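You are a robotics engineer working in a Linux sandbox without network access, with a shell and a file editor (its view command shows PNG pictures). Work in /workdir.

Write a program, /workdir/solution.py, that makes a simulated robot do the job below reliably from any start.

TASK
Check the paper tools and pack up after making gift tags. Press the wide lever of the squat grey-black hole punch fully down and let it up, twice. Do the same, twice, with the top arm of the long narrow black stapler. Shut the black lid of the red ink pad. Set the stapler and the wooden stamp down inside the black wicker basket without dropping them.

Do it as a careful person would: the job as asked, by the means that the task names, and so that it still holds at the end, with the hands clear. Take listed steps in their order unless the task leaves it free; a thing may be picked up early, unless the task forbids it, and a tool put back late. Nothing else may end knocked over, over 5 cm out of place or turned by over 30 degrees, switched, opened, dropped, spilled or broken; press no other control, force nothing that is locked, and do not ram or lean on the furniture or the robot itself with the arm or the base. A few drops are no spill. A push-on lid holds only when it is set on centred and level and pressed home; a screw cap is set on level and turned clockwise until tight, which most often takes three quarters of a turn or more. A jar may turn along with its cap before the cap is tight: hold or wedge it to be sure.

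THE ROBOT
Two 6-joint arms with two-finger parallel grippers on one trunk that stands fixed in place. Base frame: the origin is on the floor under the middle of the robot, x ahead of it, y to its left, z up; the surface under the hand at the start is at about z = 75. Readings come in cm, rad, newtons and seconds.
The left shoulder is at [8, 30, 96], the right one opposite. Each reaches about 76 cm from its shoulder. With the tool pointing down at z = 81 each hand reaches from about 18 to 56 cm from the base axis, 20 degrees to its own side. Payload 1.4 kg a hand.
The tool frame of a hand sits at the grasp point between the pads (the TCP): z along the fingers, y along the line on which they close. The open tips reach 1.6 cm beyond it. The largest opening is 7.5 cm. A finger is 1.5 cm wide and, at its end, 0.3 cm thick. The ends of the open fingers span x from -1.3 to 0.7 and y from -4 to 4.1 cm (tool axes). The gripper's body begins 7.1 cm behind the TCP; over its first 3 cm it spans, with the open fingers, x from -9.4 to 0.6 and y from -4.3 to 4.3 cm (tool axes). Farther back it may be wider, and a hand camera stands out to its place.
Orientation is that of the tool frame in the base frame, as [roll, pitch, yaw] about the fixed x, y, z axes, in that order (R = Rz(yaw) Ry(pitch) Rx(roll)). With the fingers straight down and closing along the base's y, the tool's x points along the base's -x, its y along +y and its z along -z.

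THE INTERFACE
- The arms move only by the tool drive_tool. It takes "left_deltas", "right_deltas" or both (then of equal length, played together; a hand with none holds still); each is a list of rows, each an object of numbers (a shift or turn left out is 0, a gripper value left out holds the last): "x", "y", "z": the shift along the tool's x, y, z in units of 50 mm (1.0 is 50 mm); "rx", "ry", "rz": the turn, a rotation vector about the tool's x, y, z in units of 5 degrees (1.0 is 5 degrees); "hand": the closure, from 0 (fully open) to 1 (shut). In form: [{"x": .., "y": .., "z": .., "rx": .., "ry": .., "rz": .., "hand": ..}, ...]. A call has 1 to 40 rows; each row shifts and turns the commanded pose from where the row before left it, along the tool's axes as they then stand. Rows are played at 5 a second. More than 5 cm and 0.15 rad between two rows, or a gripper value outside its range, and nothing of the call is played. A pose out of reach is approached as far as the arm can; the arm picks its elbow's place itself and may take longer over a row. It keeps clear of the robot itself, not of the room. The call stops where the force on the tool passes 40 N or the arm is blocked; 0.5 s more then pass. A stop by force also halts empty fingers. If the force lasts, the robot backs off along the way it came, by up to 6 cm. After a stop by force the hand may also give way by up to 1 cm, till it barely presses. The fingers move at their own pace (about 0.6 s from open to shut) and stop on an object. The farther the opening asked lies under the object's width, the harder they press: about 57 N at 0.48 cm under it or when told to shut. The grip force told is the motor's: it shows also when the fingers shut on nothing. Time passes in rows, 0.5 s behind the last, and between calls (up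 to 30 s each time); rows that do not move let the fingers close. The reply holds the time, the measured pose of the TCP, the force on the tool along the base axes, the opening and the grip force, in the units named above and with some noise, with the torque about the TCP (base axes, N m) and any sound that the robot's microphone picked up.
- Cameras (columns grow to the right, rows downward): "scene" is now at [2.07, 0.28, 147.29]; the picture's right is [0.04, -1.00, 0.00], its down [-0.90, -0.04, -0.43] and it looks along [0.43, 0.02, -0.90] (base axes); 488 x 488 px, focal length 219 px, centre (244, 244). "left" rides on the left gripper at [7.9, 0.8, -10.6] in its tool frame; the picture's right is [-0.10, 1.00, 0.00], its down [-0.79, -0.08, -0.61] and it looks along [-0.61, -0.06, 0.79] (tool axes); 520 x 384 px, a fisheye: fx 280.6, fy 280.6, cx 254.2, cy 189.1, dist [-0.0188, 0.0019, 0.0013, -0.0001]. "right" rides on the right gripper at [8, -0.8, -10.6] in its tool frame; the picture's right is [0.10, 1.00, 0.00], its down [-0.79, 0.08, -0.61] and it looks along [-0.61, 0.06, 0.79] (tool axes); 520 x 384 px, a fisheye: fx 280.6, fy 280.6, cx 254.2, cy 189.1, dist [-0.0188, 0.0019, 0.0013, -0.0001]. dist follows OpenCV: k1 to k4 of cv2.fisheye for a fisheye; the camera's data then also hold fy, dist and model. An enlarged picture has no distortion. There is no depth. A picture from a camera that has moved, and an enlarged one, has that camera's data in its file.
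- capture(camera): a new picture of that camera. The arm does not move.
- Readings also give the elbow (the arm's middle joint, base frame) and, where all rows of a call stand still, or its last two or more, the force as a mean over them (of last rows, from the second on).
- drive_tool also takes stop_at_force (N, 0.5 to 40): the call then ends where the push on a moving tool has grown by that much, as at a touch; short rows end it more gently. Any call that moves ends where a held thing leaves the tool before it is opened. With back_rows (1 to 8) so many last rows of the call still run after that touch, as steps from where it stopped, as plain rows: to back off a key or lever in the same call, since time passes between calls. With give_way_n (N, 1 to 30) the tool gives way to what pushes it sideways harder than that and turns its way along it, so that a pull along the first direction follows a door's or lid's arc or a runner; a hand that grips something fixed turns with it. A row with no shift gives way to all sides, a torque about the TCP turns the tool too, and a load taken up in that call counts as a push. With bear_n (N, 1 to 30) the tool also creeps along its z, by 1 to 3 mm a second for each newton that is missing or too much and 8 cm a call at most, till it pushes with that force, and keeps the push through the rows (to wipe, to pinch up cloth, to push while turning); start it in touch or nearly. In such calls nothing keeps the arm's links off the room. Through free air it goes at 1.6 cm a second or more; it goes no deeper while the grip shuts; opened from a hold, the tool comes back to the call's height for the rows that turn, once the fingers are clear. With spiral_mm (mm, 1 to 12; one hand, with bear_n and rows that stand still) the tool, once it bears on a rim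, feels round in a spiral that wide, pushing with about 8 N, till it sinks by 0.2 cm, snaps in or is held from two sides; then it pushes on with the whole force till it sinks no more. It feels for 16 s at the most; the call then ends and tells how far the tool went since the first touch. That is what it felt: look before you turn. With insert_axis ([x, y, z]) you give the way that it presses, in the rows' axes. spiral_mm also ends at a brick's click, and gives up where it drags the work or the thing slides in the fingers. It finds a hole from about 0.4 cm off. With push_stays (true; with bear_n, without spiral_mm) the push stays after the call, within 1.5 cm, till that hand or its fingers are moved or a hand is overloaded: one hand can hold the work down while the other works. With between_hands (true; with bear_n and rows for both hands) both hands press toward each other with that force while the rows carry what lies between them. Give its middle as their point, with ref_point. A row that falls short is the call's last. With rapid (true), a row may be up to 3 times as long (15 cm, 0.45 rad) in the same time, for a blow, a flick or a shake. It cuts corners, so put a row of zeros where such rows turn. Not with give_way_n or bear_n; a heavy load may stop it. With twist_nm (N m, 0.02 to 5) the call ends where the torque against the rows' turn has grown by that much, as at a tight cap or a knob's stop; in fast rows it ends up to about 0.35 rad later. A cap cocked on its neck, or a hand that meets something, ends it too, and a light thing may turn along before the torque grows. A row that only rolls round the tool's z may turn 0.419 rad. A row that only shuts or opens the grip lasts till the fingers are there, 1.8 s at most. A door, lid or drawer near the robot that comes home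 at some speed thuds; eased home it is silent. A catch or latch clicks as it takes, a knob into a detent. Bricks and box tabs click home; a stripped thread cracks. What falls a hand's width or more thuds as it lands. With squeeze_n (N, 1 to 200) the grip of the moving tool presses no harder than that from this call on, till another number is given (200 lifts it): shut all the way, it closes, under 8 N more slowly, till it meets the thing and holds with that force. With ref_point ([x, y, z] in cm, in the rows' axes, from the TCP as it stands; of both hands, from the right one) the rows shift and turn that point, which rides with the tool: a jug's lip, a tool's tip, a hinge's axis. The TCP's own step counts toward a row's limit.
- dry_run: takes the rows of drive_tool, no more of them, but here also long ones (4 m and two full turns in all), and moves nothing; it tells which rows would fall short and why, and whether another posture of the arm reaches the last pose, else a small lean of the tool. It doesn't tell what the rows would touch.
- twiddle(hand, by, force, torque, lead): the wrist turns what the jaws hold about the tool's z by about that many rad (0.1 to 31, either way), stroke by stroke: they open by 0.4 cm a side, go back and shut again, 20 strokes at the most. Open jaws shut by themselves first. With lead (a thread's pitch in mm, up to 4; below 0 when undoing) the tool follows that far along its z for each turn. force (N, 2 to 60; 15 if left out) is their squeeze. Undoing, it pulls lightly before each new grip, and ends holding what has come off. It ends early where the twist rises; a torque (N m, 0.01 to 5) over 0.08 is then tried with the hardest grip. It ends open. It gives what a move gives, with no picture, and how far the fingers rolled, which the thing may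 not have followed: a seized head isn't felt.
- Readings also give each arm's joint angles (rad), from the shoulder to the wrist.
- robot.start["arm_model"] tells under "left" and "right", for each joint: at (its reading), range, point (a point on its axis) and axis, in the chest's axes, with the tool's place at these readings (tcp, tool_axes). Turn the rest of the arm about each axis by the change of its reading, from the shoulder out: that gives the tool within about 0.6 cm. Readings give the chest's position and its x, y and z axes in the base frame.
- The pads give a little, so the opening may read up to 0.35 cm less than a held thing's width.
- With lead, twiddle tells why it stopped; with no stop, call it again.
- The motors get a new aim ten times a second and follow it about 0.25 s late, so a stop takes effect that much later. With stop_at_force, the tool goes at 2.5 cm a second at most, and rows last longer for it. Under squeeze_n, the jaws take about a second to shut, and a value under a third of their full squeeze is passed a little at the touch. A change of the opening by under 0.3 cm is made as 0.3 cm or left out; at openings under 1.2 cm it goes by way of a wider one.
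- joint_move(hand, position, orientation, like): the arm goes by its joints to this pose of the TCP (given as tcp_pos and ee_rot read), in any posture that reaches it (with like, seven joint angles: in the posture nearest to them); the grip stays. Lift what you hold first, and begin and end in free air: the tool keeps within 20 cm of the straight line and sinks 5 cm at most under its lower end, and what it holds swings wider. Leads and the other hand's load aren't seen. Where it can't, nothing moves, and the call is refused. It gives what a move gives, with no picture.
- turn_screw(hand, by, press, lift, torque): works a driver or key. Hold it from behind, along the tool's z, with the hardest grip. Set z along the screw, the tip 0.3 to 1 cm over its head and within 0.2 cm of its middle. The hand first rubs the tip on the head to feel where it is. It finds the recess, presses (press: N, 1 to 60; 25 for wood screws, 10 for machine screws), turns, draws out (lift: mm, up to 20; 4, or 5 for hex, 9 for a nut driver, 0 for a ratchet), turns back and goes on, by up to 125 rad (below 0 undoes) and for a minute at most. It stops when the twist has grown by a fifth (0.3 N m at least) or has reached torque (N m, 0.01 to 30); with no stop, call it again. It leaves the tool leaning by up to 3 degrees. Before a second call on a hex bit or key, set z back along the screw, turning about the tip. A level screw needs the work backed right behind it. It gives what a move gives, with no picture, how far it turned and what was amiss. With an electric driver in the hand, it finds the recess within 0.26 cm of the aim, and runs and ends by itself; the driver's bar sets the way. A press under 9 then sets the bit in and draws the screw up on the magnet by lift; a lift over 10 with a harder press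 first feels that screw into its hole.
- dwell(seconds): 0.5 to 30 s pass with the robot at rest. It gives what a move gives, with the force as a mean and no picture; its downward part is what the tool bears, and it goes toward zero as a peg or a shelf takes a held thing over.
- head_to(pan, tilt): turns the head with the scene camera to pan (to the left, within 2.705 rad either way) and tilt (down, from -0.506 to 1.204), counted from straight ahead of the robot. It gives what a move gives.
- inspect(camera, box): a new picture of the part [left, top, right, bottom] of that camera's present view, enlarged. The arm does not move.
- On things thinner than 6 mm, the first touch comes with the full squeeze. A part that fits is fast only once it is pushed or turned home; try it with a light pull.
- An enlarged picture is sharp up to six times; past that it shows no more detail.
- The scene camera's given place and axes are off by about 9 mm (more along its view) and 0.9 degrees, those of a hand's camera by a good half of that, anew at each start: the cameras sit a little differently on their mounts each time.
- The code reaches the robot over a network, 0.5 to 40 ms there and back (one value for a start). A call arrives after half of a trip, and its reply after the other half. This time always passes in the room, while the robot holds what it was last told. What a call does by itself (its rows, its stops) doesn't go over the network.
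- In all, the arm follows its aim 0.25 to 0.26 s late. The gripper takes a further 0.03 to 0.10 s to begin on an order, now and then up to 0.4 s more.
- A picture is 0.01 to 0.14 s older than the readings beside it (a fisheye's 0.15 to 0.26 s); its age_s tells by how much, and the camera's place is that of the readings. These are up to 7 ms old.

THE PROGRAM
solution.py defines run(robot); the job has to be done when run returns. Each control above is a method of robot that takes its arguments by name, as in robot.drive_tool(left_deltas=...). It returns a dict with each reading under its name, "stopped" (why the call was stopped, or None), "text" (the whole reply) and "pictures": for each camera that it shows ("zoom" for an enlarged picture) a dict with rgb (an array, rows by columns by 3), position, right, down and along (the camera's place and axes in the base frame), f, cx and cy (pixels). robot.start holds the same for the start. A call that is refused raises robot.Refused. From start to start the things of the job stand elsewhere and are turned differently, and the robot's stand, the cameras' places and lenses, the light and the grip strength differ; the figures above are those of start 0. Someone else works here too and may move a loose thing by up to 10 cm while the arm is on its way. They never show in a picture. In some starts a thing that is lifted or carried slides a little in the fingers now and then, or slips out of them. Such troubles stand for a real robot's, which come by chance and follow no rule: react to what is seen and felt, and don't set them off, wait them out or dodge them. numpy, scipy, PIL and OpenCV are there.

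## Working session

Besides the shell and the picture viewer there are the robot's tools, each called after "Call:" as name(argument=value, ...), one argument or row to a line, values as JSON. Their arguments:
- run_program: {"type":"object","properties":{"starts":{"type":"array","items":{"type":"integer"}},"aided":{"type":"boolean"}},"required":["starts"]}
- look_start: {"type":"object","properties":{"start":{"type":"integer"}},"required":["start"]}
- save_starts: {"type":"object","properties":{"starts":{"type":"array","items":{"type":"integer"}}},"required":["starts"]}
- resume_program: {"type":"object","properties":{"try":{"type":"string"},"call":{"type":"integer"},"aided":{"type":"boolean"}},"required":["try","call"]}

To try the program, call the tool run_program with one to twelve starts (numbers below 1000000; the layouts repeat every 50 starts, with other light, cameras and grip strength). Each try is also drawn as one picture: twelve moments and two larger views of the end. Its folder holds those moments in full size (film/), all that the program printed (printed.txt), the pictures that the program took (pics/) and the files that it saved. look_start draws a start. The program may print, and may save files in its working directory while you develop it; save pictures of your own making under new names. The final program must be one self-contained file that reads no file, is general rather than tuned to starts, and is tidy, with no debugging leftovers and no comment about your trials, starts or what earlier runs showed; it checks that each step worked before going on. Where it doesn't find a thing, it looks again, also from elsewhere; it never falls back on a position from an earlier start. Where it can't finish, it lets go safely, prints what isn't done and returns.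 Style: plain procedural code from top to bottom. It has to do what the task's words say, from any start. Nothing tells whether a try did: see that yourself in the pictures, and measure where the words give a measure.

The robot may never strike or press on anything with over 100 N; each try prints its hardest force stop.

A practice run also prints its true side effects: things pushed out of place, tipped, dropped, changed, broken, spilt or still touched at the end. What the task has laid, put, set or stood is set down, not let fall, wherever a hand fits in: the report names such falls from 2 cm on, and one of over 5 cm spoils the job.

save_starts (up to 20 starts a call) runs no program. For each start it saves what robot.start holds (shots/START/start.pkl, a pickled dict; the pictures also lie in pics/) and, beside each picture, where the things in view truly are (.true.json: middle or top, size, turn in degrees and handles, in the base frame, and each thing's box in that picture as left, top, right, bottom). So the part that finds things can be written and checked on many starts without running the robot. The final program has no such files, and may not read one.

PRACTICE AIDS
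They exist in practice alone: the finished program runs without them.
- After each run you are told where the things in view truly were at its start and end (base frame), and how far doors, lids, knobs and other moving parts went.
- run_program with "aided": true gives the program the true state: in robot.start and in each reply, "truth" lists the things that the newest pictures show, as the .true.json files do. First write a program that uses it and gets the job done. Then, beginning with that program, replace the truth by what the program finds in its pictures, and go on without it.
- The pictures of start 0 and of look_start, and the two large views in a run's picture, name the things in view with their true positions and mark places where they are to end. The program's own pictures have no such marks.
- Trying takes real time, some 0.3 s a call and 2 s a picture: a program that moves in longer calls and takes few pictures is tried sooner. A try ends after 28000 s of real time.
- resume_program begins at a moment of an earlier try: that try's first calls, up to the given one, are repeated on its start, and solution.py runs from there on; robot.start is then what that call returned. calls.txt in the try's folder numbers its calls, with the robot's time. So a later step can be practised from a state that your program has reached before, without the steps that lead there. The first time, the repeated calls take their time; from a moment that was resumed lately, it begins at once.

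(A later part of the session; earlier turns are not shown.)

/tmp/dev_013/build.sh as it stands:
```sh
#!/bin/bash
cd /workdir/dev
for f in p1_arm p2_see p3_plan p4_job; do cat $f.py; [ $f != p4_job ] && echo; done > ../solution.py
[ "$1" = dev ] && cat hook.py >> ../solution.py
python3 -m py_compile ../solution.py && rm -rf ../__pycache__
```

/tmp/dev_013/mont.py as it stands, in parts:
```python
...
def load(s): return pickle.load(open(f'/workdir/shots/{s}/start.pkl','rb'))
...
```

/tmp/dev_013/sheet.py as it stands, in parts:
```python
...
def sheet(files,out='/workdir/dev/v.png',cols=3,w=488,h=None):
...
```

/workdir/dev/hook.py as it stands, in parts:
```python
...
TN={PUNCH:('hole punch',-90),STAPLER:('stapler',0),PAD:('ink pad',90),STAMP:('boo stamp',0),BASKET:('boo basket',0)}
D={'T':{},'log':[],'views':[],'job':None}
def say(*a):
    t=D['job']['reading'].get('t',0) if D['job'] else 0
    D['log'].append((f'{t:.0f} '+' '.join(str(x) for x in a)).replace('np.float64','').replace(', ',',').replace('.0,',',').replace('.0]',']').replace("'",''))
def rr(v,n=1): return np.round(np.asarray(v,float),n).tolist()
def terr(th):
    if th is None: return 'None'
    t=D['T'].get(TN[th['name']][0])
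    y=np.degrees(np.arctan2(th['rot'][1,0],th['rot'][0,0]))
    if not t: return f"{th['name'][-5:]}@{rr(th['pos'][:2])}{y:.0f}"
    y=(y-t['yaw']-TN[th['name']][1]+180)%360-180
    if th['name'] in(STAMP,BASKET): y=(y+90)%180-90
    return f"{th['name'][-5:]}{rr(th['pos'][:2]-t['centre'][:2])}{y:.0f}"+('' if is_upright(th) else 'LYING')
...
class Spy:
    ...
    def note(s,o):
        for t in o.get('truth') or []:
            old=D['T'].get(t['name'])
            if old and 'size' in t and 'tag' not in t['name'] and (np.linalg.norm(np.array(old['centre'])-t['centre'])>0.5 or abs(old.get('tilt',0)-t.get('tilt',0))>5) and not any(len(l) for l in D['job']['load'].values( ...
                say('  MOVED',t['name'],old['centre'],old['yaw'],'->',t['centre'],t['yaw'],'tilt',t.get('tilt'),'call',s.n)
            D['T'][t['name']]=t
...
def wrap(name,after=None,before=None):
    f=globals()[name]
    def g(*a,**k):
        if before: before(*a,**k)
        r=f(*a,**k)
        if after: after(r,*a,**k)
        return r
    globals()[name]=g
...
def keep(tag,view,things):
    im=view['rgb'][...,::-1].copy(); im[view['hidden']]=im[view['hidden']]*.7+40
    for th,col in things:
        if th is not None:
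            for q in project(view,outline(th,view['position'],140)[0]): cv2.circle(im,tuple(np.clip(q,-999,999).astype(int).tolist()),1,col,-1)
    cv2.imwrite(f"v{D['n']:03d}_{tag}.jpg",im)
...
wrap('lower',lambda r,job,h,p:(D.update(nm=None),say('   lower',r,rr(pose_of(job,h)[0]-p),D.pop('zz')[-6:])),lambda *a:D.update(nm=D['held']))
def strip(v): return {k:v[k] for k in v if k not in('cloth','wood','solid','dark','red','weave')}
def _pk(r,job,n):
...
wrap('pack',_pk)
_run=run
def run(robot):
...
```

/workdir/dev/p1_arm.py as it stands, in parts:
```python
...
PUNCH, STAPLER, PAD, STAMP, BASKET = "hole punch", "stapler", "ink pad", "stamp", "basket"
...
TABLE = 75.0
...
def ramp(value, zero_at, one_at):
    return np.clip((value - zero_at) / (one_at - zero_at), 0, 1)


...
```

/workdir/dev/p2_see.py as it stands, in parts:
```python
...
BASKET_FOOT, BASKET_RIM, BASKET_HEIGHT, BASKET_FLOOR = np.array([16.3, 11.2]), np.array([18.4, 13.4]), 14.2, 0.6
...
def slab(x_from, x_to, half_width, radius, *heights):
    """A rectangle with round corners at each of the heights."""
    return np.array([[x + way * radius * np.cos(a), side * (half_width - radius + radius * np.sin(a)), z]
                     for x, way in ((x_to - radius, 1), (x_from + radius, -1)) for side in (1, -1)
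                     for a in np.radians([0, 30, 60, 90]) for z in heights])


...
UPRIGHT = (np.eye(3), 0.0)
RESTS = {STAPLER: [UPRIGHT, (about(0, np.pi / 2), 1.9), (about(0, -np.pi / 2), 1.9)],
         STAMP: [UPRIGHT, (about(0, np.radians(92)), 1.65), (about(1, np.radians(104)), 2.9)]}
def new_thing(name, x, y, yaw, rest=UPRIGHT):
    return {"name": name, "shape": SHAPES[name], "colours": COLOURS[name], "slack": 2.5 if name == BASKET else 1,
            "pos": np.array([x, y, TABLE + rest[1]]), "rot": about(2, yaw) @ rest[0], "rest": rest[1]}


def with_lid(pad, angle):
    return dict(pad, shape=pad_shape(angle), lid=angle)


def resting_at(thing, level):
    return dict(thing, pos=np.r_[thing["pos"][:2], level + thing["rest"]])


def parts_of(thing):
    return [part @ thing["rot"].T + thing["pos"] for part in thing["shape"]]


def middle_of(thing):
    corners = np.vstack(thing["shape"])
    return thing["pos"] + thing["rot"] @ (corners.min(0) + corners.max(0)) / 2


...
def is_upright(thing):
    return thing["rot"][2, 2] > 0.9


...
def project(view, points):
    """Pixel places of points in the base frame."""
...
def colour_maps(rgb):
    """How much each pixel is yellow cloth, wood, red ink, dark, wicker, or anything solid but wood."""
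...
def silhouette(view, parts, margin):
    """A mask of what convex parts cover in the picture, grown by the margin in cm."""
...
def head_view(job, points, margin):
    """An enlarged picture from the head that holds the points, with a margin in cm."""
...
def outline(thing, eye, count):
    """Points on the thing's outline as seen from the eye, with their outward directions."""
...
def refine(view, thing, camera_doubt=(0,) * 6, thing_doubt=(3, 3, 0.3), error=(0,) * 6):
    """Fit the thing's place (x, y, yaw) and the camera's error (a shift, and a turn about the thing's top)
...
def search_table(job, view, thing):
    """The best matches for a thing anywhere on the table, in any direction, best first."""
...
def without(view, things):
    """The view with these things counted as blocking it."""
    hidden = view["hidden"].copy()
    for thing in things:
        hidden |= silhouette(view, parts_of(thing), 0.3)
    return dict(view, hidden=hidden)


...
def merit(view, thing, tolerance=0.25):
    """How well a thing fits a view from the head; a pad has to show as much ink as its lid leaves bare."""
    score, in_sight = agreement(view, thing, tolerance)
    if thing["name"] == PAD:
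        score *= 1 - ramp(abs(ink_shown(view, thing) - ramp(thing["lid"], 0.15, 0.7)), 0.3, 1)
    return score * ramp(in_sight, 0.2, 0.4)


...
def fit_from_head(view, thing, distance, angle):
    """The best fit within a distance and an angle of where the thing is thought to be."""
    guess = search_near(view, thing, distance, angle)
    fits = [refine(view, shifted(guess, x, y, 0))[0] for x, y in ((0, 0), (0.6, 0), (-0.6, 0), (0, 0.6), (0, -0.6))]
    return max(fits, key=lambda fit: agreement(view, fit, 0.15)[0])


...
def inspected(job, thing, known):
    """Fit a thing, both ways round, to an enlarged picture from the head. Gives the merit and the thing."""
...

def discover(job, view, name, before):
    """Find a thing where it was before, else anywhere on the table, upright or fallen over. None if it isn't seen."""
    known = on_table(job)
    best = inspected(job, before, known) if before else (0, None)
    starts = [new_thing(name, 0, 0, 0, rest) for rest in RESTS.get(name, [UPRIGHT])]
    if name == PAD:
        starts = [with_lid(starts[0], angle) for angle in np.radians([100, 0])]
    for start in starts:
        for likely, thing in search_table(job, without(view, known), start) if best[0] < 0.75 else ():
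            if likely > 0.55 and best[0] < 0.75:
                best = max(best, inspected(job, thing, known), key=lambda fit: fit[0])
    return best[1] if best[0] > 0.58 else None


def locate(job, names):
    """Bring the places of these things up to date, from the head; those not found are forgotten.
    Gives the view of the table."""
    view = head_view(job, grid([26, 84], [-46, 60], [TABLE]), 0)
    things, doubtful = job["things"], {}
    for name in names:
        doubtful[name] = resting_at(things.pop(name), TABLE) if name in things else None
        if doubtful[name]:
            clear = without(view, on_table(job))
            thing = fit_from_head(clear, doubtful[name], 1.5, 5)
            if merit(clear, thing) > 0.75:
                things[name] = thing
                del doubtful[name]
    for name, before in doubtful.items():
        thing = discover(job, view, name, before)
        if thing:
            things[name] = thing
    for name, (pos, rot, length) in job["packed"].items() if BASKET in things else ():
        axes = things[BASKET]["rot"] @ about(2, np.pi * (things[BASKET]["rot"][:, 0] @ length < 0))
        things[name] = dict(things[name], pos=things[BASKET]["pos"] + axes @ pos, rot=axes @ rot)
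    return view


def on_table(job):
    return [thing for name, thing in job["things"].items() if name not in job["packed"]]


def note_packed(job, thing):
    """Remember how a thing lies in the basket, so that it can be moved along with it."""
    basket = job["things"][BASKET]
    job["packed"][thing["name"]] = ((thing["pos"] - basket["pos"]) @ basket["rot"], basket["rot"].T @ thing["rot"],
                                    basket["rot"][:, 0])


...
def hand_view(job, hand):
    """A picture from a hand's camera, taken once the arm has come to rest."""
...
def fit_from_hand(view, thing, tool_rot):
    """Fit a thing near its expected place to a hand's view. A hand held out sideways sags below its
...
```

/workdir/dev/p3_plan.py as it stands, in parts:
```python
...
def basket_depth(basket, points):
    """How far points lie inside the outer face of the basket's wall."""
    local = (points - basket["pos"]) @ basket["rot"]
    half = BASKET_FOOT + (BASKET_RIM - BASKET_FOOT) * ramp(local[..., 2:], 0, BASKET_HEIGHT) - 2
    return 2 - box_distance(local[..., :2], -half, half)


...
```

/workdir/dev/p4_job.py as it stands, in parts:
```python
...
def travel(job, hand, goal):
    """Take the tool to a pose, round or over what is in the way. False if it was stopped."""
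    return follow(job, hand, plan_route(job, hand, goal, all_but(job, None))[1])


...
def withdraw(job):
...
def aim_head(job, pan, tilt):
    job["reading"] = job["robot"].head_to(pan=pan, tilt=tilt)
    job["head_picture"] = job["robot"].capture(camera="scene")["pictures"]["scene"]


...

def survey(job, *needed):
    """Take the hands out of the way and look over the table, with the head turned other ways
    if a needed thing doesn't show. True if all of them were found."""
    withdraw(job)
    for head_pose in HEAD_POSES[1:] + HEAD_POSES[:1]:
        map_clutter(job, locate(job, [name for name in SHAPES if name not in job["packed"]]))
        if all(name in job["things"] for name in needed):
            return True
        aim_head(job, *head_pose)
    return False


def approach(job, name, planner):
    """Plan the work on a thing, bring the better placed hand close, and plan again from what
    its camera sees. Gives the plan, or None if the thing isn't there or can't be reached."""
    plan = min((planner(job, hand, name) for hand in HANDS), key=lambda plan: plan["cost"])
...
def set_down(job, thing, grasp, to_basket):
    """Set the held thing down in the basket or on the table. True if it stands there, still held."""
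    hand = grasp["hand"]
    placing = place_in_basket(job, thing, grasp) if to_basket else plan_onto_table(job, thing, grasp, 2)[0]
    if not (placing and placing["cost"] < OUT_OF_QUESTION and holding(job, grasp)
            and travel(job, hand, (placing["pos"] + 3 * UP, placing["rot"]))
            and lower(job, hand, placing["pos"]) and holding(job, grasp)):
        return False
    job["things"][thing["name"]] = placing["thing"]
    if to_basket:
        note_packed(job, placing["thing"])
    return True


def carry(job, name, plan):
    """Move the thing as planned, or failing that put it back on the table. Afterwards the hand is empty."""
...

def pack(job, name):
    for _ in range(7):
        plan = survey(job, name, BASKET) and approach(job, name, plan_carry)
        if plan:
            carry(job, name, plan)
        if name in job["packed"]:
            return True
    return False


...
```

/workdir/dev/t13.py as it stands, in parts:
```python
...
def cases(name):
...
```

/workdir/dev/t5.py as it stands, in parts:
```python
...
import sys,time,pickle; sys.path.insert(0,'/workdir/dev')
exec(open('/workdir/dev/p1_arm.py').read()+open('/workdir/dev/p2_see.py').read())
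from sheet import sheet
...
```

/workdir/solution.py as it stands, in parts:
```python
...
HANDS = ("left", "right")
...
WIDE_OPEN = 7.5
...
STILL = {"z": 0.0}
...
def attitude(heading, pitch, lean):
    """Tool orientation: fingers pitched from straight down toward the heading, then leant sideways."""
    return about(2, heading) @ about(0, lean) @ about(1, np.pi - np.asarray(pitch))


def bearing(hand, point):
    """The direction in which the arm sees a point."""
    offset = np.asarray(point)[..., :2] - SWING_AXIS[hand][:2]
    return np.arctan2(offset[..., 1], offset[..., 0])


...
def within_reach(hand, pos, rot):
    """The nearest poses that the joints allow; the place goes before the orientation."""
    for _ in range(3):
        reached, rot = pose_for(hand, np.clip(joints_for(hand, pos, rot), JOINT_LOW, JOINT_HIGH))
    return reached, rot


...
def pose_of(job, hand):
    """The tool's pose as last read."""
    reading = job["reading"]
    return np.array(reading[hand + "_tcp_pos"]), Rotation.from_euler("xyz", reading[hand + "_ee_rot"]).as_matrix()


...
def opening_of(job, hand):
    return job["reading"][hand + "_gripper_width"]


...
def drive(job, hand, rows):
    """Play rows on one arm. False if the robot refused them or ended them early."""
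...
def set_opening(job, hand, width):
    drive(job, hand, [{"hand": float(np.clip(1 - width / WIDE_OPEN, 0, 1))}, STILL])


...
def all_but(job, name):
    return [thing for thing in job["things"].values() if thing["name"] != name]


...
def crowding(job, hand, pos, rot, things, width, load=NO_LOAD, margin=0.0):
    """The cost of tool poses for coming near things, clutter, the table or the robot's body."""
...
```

View /workdir/dev/v.png

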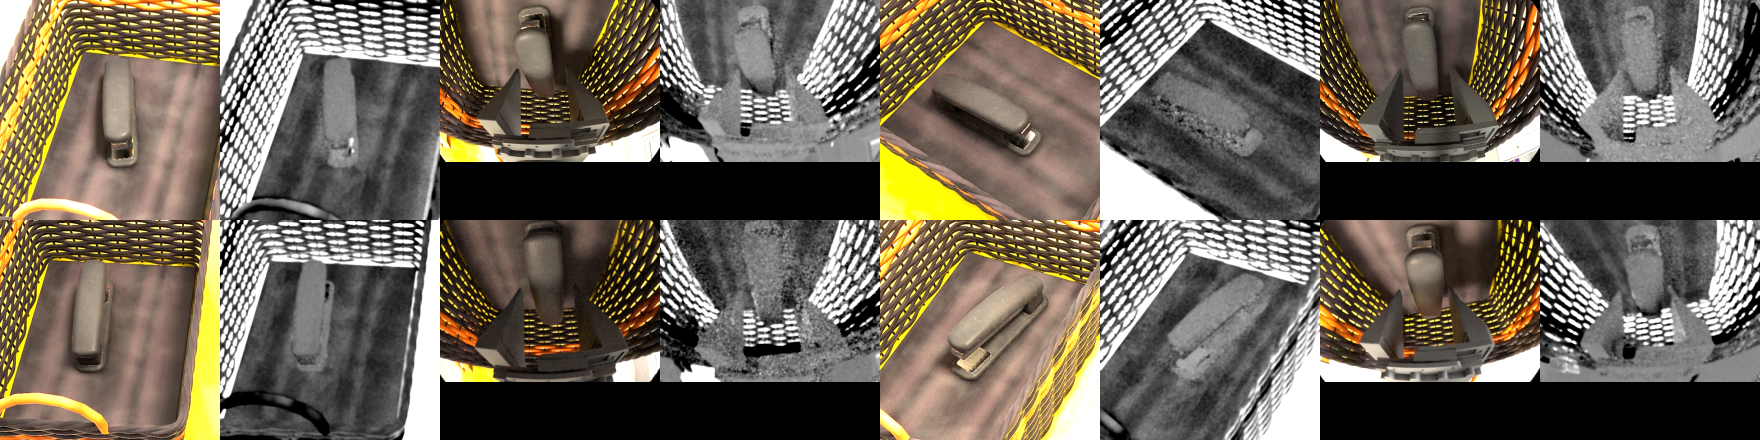

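```bash
cd /workdir; grep -h -E "^[0-9]+ down" runs/01[67]_*/log.txt runs/020*/log.txt | awk '{printf "%s %s %s t%s | ", substr($5,1,1),$9,$10,$12}' | sed 's/apler/S/g; s/stamp/m/g' | fold -w 4000; echo; grep -h "lower" runs/020_start{6,54,29}/log.txt | cut -c1-170; grep -E "down" runs/020_start{6,54,29}/log.txt | cut -c10-150
```

```text
T 3.38 S[-0.1,-0.3]-6 t1 | T 2.61 m[0.1,-0.1]-5 t1 | T 3.43 S[0.1,0.3]3 t0 | T 2.62 m[-2.2,-0.4]-5 t5 | T 3.48 S[0.1,-0.6]1 t3 | F 2.64 m[-1.6,-0.9]3 t1 | T 2.64 m[0.5,-1]-3 t4 | T 3.39 S[0.9,0.1]-0 t5 | F 2.76 m[-1.6,0]5 t1 | T 2.69 m[-0,0.1]0 t4 | T 3.46 S[-0.4,-0.1]-3 t2 | T 2.7 m[0.2,-1.5]0 t5 | T 3.46 S[-0.7,0.1]3 t1 | T 2.68 m[-1.1,-0.1]5 t1 | F 3.45 S[-0.3,0.1]-4 t3 | T 3.42 S[-0.2,0.3]2 t0 | T 2.7 m[-1.1,1.5]-4 t1 | T 3.55 S[-0.1,-0]1 t1 | T 2.7 m[-1.5,1.3]5 t5 | T 3.43 S[-0,0]1 t1 | T 2.61 m[-1.1,-0.5]-18 t19 | T 3.45 S[0,0.4]2 t2 | T 2.76 m[-0.7,0.5]2 t1 | T 3.52 S[-1.1,0.2]-2 t1 | F 2.74 m[-0.7,0]-3 t3 | T 2.69 m[-0,0.3]-0 t4 | T 3.47 S[-0.5,-0.2]1 t1 | F 2.68 m[-1,-0.7]3 t0 | T 2.68 m[-0,0.4]1 t0 | T 3.37 S[-0.4,-0.4]2 t5 | T 2.71 m[-0.2,1.3]0 t7 | T 3.51 S[0.2,-0.1]1 t2 | T 2.7 m[-1.2,-0.1]-5 t1 | T 3.56 S[-0.7,-0.1]0 t4 | T 2.62 m[-0.5,0.6]-3 t4 | T 3.46 S[-0.3,0.1]2 t2 | T 2.63 m[-0.3,-0.1]2 t3 | F 3.47 S[0.5,0.3]-1 t1 | T 3.44 S[-0.7,0.3]-2 t1 | F 2.66 m[-1.2,-0.2]2 t0 | T 2.72 m[0.2,0.4]2 t2 | T 3.47 S[-0.2,-0.2]-0 t1 | F 2.77 m[-0.8,0]-0 t3 | T 2.77 m[-0.2,0.1]-1 t1 | T 3.47 S[0,-0.3]-2 t1 | T 2.64 m[-0.1,0.3]-2 t3 | T 3.38 S[-0.4,0.1]4 t5 | T 2.7 m[-0.8,1.4]2 t3 | F 3.49 S[-0.3,0.4]0 t1 | T 3.46 S[-0.4,-0.1]-0 t0 | F 2.74 m[-2.1,0]13 t1 | T 2.63 m[-0,0.7]-1 t0 | F 3.53 S[-0.5,0.3]0 t1 | T 3.46 S[-0.5,0.1]-0 t0 | F 2.77 m[-2.1,0]7 t1 | T 2.71 m[-0.3,-0.3]-2 t1 | T 3.44 S[0,0.1]-1 t2 | F 2.77 m[-2,-0.5]-3 t6 | T 2.77 m[-0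,0.2]-2 t1 | T 3.52 S[-0.2,0.2]-7 t1 | T 2.64 m[-0.1,-0]-7 t2 | 
241    lower True [0.1,0.1,0.6] [0.1/4.5/1N/0.6,0.8/4.4/3N/0.6,1.3/4.2/4N/0.6,0.4/4.2/2N/0.6]
334    lower True [0.6,-0.2,0.1] [0.3/6.4/-0N/1.1,0.4/5.6/1N/0.4,0.7/5.2/3N/0.0,1.5/5.2/4N/0.0,2.3/5.1/6N/0.0,0.8/5.2/2N/0.0]
407    lower True [0.1,-0,0.4] [0.4/9.2/1N/3.3,0.4/7.0/2N/1.1,0.7/6.5/3N/0.6,1.4/6.4/6N/0.6,2.2/6.3/8N/0.6,0.8/6.5/2N/0.6]
265    lower True [0,0.1,0.7] [-0.3/6.1/-3N/2.1,0.0/4.3/-1N/0.3,0.5/3.9/1N/0.0,1.2/3.8/5N/0.0,2.0/3.8/7N/0.0,0.6/3.8/2N/0.0]
336    lower True [0.6,-0,0.3] [-0.6/6.6/-2N/2.9,-0.2/4.7/-1N/1.2,-0.0/4.1/0N/0.6,0.7/4.0/2N/0.6,1.4/3.9/6N/0.6,0.5/4.0/2N/0.6]
423    lower True [0.7,-0.5,0.8] [0.4/8.4/2N/2.3,0.4/6.2/2N/0.0,1.1/6.1/3N/0.0,1.8/6.0/3N/0.0,0.6/6.0/1N/0.0]
496    lower True [0.1,0,0.4] [0.3/7.0/1N/1.3,0.4/6.3/2N/0.6,1.1/6.2/6N/0.6,1.9/6.2/10N/0.6,0.7/6.2/5N/0.6]
242    lower True [0.7,0.1,0.2] [-0.5/5.9/-1N/2.9,-0.0/4.2/-0N/1.2,0.1/3.5/1N/0.5,0.9/3.5/3N/0.5,1.4/3.2/7N/0.6,0.5/3.2/3N/0.6]
309    lower True [0.5,-0.4,-0.4] [0.4/8.7/1N/3.8,0.3/6.5/1N/1.6,0.2/5.5/2N/0.6,0.9/5.4/5N/0.6,1.6/5.3/7N/0.6,0.5/5.3/2N/0.6]
start6/log.txt:241 down 118 True True F [4,1,2] w 3.44 apler[0,0.1]-1 [75.6,79.2] 2 -0.0
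start6/log.txt:334 down 154 True False F [1,-2,2] w 2.77 stamp[-2,-0.5]-3 [75,82.7] 6 -0.0
start6/log.txt:407 down 185 True True F [-2,0,2] w 2.77 stamp[-0,0.2]-2 [75.6,82.9] 1 -0.0
start54/log.txt:265 down 142 True False F [-1,-1,2] w 3.53 apler[-0.5,0.3]0 [75,78.3] 1 -0.0
start54/log.txt:336 down 176 True True F [-1,0,2] w 3.46 apler[-0.5,0.1]-0 [75.6,78.8] 0 -0.0
start54/log.txt:423 down 214 True False F [1,-0,1] w 2.77 stamp[-2.1,0]7 [75,82.3] 1 -0.0
start54/log.txt:496 down 245 True True F [0,-1,5] w 2.71 stamp[-0.3,-0.3]-2 [75.6,82.9] 1 -0.0
start29/log.txt:242 down 132 True True F [-2,-1,3] w 3.38 apler[-0.4,0.1]4 [75.6,79.1] 5 -0.0
start29/log.txt:309 down 162 True True F [1,1,2] w 2.7 stamp[-0.8,1.4]2 [75.6,83] 3 -0.0
```

```bash
cd /workdir; cat > /tmp/a.py <<'EOF'
exec(open('/workdir/dev/t14.py').read().split("if __name__=='__main__':\n    only")[0])
import pickle
def tint(rgb):
    im=cv2.GaussianBlur(rgb.astype(np.float32),(0,0),1.5); R,G,Bl=np.moveaxis(im,-1,0); return (G-(R+Bl)/2)/(G+10)
for f in sorted(glob.glob('/workdir/runs/020*/b*_stapler.pkl')):
    hv,hp,v,things,T=pickle.load(open(f,'rb')); b=things[BASKET]; out=[]
    for w in (v,hv):
        t=tint(w['rgb']); st=cv2.erode(silhouette(w,parts_of(things[STAPLER]),0).astype(np.uint8),np.ones((15,15),np.uint8))>0
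        fl=silhouette(w,[slab(-14,14,9,1,.6)@b['rot'].T+b['pos']],0)&~silhouette(w,parts_of(things[STAPLER]),1.5)&~w['hidden']
        if w is hv: fl=silhouette(w,parts_of(things[STAPLER]),3.5)&~silhouette(w,parts_of(things[STAPLER]),1.5)&~w['hidden']
        out.append(f"floor {np.percentile(t[fl],[20,50,80]).round(3)} st {np.percentile(t[st&~w['hidden']],[20,50,80]).round(3)} L{np.median(w['rgb'][...,1][fl]):.0f}")
    print(f.split('/')[-2][9:],*out)
EOF
python3 /tmp/a.py
```

```text
0 floor [-0.061 -0.048 -0.033] st [0.002 0.009 0.013] L68 floor [-0.043 -0.03  -0.015] st [-0.004  0.016  0.023] L59
2 floor [-0.104 -0.077 -0.052] st [-0.045 -0.023 -0.014] L58 floor [-0.07  -0.056 -0.012] st [-0.031 -0.012  0.011] L45
27 floor [-0.07  -0.056 -0.039] st [-0.018 -0.006  0.002] L57 floor [-0.05  -0.037 -0.02 ] st [0.002 0.011 0.018] L41
29 floor [-0.071 -0.049 -0.027] st [-0.035 -0.007  0.004] L73 floor [-0.05  -0.032 -0.005] st [-0.011  0.018  0.027] L57
4 floor [-0.069 -0.056 -0.041] st [-0.008 -0.001  0.003] L56 floor [-0.06  -0.045 -0.022] st [-0.016 -0.004  0.006] L40
54 floor [-0.085 -0.072 -0.056] st [-0.02  -0.008 -0.003] L64 floor [-0.09  -0.074 -0.056] st [-0.038 -0.021 -0.015] L60
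6 floor [-0.057 -0.04  -0.02 ] st [-0.003  0.011  0.019] L72 floor [-0.062 -0.044 -0.024] st [-0.014  0.001  0.007] L36
62 floor [-0.062 -0.049 -0.034] st [-0.007  0.005  0.009] L74 floor [-0.044 -0.03  -0.013] st [0.005 0.015 0.022] L39
```

```bash
cd /workdir; python3 - <<'EOF'
def sub(p,a,b):
    s=open(p).read(); assert s.count(a)==1,(p,a,s.count(a)); open(p,'w').write(s.replace(a,b))
p='dev/p2_see.py'; s=open(p).read()
a=s.index('def discover'); b=s.index('def locate')
s=s[:a]+'''def ways_to_lie(name):
    """The thing in each state in which it may be found, the likeliest first."""
    if name == PAD:
        return [with_lid(new_thing(PAD, 0, 0, 0), angle) for angle in np.radians([100, 0])]
    return [new_thing(name, 0, 0, 0, rest) for rest in RESTS.get(name, [UPRIGHT])]


def best_match(job, view, starts, judge, best=(0, None)):
    """Search the view for each of the starts until the judge finds a match good. Gives the merit and the thing."""
    for start in starts:
        for likely, match in search_table(job, view, start) if best[0] < 0.75 else ():
            if likely > 0.55 and best[0] < 0.75:
                score, thing = judge(match)
                best = max(best, (score - 0.1 * (not is_upright(thing)), thing), key=lambda fit: fit[0])
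    return best


def discover(job, view, name, before=None, least=0.58):
    """Find a thing where it was before, else anywhere on the table, upright or fallen over. None if it isn't seen."""
    known = on_table(job)
    score, thing = best_match(job, without(view, known), ways_to_lie(name), lambda match: inspected(job, match, known),
                              inspected(job, before, known) if before else (0, None))
    return thing if score > least else None


def find_in_basket(job, name):
    """The thing on the basket's floor, or None. The stapler shows against the purplish floor only by its tint."""
    basket = job["things"][BASKET]
    floor, mouth = (slab(-half[0], half[0], half[1], 2, height) @ basket["rot"].T + basket["pos"]
                    for half, height in ((BASKET_FOOT - 1.5, BASKET_FLOOR), (BASKET_RIM - 1.5, BASKET_HEIGHT)))
    view = head_view(job, np.vstack([floor, mouth]), 1.0)
    red, green, blue = np.moveaxis(cv2.GaussianBlur(view["rgb"].astype(np.float32), (0, 0), 1.0), -1, 0)
    inside = silhouette(view, [mouth], 0) & ~view["hidden"]
    tint = (green - (red + blue) / 2) / (green + 10)
    tint -= np.median(np.r_[tint[inside & silhouette(view, [floor], 0)], 0])
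    view = dict(view, hidden=~inside, grey=ramp(tint, 0.012, 0.036) * ramp(tint, 0.15, 0.1))

    def judge(match):
        fit = refine(view, match)[0]
        return merit(view, fit, 0.35) * (basket_depth(basket, middle_of(fit)) > 2), fit

    starts = [dict(resting_at(start, TABLE + BASKET_FLOOR), colours=["wood" if name == STAMP else "grey"])
              for start in ways_to_lie(name)]
    score, thing = best_match(job, view, starts, judge)
    return thing if score > 0.55 else None


'''+s[b:]
open(p,'w').write(s)
EOF
cat > dev/t17.py <<'EOF'
exec(open('/workdir/dev/t14.py').read().split("if __name__=='__main__':\n    only")[0])
import pickle
from multiprocessing import Pool
_bm=best_match; L={}
def best_match(job,view,*a):
    L['r']=_bm(job,view,*a); L['v']=view; return L['r']
def go(v,basket,name):
    global head_view
    v=dict(v,**colour_maps(v['rgb'])); head_view=lambda *a:v
    find_in_basket({'things':{BASKET:basket},'table':np.full((100,151),9.)},name); return L['r']
def full(f):
    hv,hp,v,things,T=pickle.load(open(f,'rb')); name=STAMP if 'stamp' in f else STAPLER
    sc,t=go(v,things[BASKET],name)
    im=np.dstack([L['v']['wood' if name==STAMP else 'grey']*200]*3).astype(np.uint8); im[L['v']['hidden']]//=3
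    if t:
        for q in project(v,outline(t,v['position'],140)[0]): cv2.circle(im,tuple(q.astype(int).tolist()),2,(0,0,255),-1)
    return sc,f"{f.split('/')[-2][9:]}{name[-2:]} {sc:.2f} d{np.linalg.norm(middle_of(t)-middle_of(things[name])) if t else -1:.1f}{'' if not t or is_upright(t) else 'L'}",im
def empty(c):
    s,v,T=c; b=fit_from_head(v,T[BASKET],3,5); b,v,_=refine(v,b,(0,0,1.5,0,0,0))
    return s,[round(float(go(v,b,n)[0]),2) for n in(STAPLER,STAMP)]
if __name__=='__main__':
  with Pool(2) as p:
    R=p.map(full,sorted(glob.glob('/workdir/runs/0*/b[0-9]*.pkl'))); print(' | '.join(r[1] for r in R))
    sheet([r[2] for r in sorted(R,key=lambda r:r[0])[:8]],cols=8,w=220,h=220)
    print(p.map(empty,list(cases(BASKET))))
EOF
export OMP_NUM_THREADS=1 OPENBLAS_NUM_THREADS=1; time python3 dev/t17.py
```

```text
0er 0.84 d0.5 | 0mp 0.87 d0.2 | 2er 0.91 d1.0 | 2mp 0.90 d0.7 | 27er 0.71 d0.1 | 27mp 0.96 d0.4 | 29er 0.77 d1.0 | 29mp 0.90 d1.5 | 4er 0.85 d0.3 | 4mp 0.94 d1.2 | 54er 0.75 d0.6 | 54mp 0.53 d0.4 | 6er 0.80 d0.9 | 6mp 0.81 d0.7 | 62er 0.81 d0.4 | 62mp 0.78 d0.4
[(8, [0.0, 0.0]), (1, [0.0, 0.0]), (17, [0.0, 0.0]), (20, [0.0, 0.0]), (26, [0.0, 0.0]), (3, [0.0, 0.0]), (4, [0.0, 0.0]), (21, [0.0, 0.0]), (12, [0.0, 0.0]), (14, [0.0, 0.0]), (2, [0.0, 0.0]), (22, [0.0, 0.0]), (6, [0.0, 0.0]), (16, [0.0, 0.0]), (18, [0.0, 0.0]), (23, [0.0, 0.0]), (24, [0.0, 0.0]), (25, [0.0, 0.0]), (7, [0.0, 0.0]), (10, [0.0, 0.0]), (11, [0.0, 0.0]), (13, [0.0, 0.0]), (15, [0.0, 0.0]), (19, [0.0, 0.0]), (5, [0.0, 0.0]), (9, [0.0, 0.0]), (0, [0.0, 0.0]), (27, [0.0, 0.0]), (29, [0.0, 0.0]), (54, [0.0, 0.0]), (62, [0.0, 0.0])]
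real	0m22.863s
user	0m41.850s
sys	0m0.682s
```

View /workdir/dev/v.png

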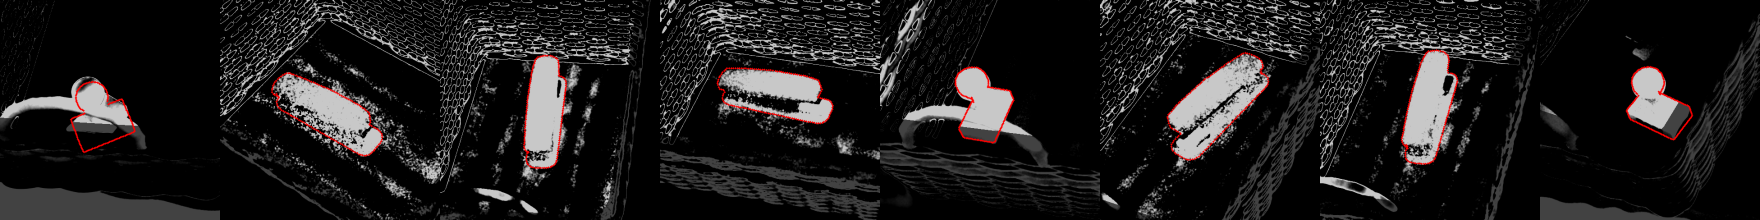

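```bash
cd /workdir; python3 - <<'EOF'
def sub(p,a,b):
    s=open(p).read(); assert s.count(a)==1,(p,a,s.count(a)); open(p,'w').write(s.replace(a,b))
sub('dev/p2_see.py',"return thing if score > 0.55 else None","return thing if score > 0.5 else None")
p='dev/p4_job.py'
sub(p,'''def survey(job, *needed):
    """Take the hands out of the way and look over the table, with the head turned other ways
    if a needed thing doesn't show. True if all of them were found."""
''','''def search_from_above(job, hand, name):
    """Hold a hand out over the table and look for a thing with its camera."""
    spot = np.array([54.0, 14.0 if hand == "left" else -14.0, TABLE + 26])
    pos, rot = within_reach(hand, spot[None], attitude(bearing(hand, spot), np.radians(20), 0.0)[None])
    if crowding(job, hand, pos, rot, all_but(job, None), WIDE_OPEN)[0] < 10:
        set_opening(job, hand, WIDE_OPEN)
        if travel(job, hand, (pos[0], rot[0])):
            view = without(hand_view(job, hand), on_table(job))
            score, thing = best_match(job, view, ways_to_lie(name), lambda match: fit_from_hand(view, match, rot[0]))
            if score > 0.7:
                job["things"][name] = resting_at(thing, TABLE)
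        withdraw(job)


def survey(job, *needed):
    """Take the hands out of the way and look over the table. If a needed thing doesn't show, look again
    with the head turned other ways, and then with the empty hands. True if all of them were found."""
''')
sub(p,'''        aim_head(job, *head_pose)
    return False
''','''        aim_head(job, *head_pose)
    for name in needed:
        for hand in HANDS:
            if name not in job["things"] and not len(job["load"][hand]):
                search_from_above(job, hand, name)
    return all(name in job["things"] for name in needed)
''')
sub(p,'''def pack(job, name):
    for _ in range(7):
        plan = survey(job, name, BASKET) and approach(job, name, plan_carry)
        if plan:
            carry(job, name, plan)
        if name in job["packed"]:
            return True
    return False
''','''def is_packed(job, name):
    """Look for the thing in the basket. The wall may hide one that was set down there;
    it then counts as packed unless it shows on the table."""
    withdraw(job)
    view = locate(job, [BASKET])
    seen = BASKET in job["things"] and find_in_basket(job, name)
    if seen:
        if name not in job["packed"]:
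            print(f"The {name} slipped out of the fingers into the basket.")
        note_packed(job, seen)
    elif name in job["packed"] and discover(job, view, name, least=0.75):
        del job["packed"][name]
    return name in job["packed"]


def pack(job, name):
    """Carry the thing, by way of the table if need be, until it is in the basket."""
    for _ in range(7):
        plan = survey(job, name, BASKET) and approach(job, name, plan_carry)
        if plan:
            carry(job, name, plan)
            if is_packed(job, name):
                return True
    return False
''')
sub(p,'''    job["things"][thing["name"]] = placing["thing"]
    if to_basket:
        note_packed(job, placing["thing"])
''','''    if to_basket:
        note_packed(job, placing["thing"])
    else:
        job["things"][thing["name"]] = placing["thing"]
''')
sub('dev/p2_see.py','''    basket = job["things"][BASKET]
    job["packed"][thing["name"]] =''','''    basket = job["things"][BASKET]
    job["things"][thing["name"]] = thing
    job["packed"][thing["name"]] =''')
p='dev/hook.py'; s=open(p).read()
a=s.index('def strip(v)'); b=s.index('_run=run')
s=s[:a]+'''wrap('find_in_basket',lambda r,job,n:say('inbasket',D['n'],terr(r)))
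wrap('search_from_above',lambda r,job,h,n:(say('above',D['n'],h,terr(job['things'].get(n)),round(D.pop('fit',[0])[0],2)),keep('above',D['hv'],[(job['things'].get(n),(0,0,255))])))
try: exec(INJECT)
except NameError: pass
'''+s[b:]
s=s.replace("and not any(len(l) for l in D['job']['load'].values()):","and not any(len(l) for l in D['job']['load'].values()) or old and t['name']=='boo basket' and np.linalg.norm(np.array(old['centre'])-t['centre'])>0.15:")
s=s.replace("try: exec(INJECT)\nexcept NameError: pass\n","#INJECT\n")
open(p,'w').write(s)
open('dev/build.sh','w').write('''#!/bin/bash
cd /workdir/dev
for f in p1_arm p2_see p3_plan p4_job; do cat $f.py; [ $f != p4_job ] && echo; done > ../solution.py
[ "$1" = dev ] && cat hook.py >> ../solution.py
[ -n "$2" ] && cat $2 >> ../solution.py
python3 -m py_compile ../solution.py && rm -rf ../__pycache__
''')
open('dev/inj_drop.py','w').write('''
# skip the first three steps; let each thing slip once, somewhere on its first way
work_lever=shut_lid=lambda job,name:True
_follow=follow; RNG=np.random.default_rng(int(time.time()*1000)%100000); DROPPED=set()
def follow(job,hand,poses,pace=2.5):
    poses=list(poses); name=D.get('held')
    if len(job['load'][hand]) and pace==2.5 and name and name not in DROPPED and len(poses)>4:
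        DROPPED.add(name); k=int(RNG.uniform(.05,.75)*len(poses))+1
        _follow(job,hand,poses[:k],pace); w=opening_of(job,hand)
        set_opening(job,hand,w+1.5); drive(job,hand,[{"hand":1.0},STILL,STILL])
        t=D['T'][TN[name][0]]; say('DROP',D['n'],name,rr(pose_of(job,hand)[0]),'->',t['centre'],t['yaw'],t.get('tilt'))
        return False
    return _follow(job,hand,poses,pace)
''')
EOF
dev/build.sh dev inj_drop.py
```

```text
(no output)
```

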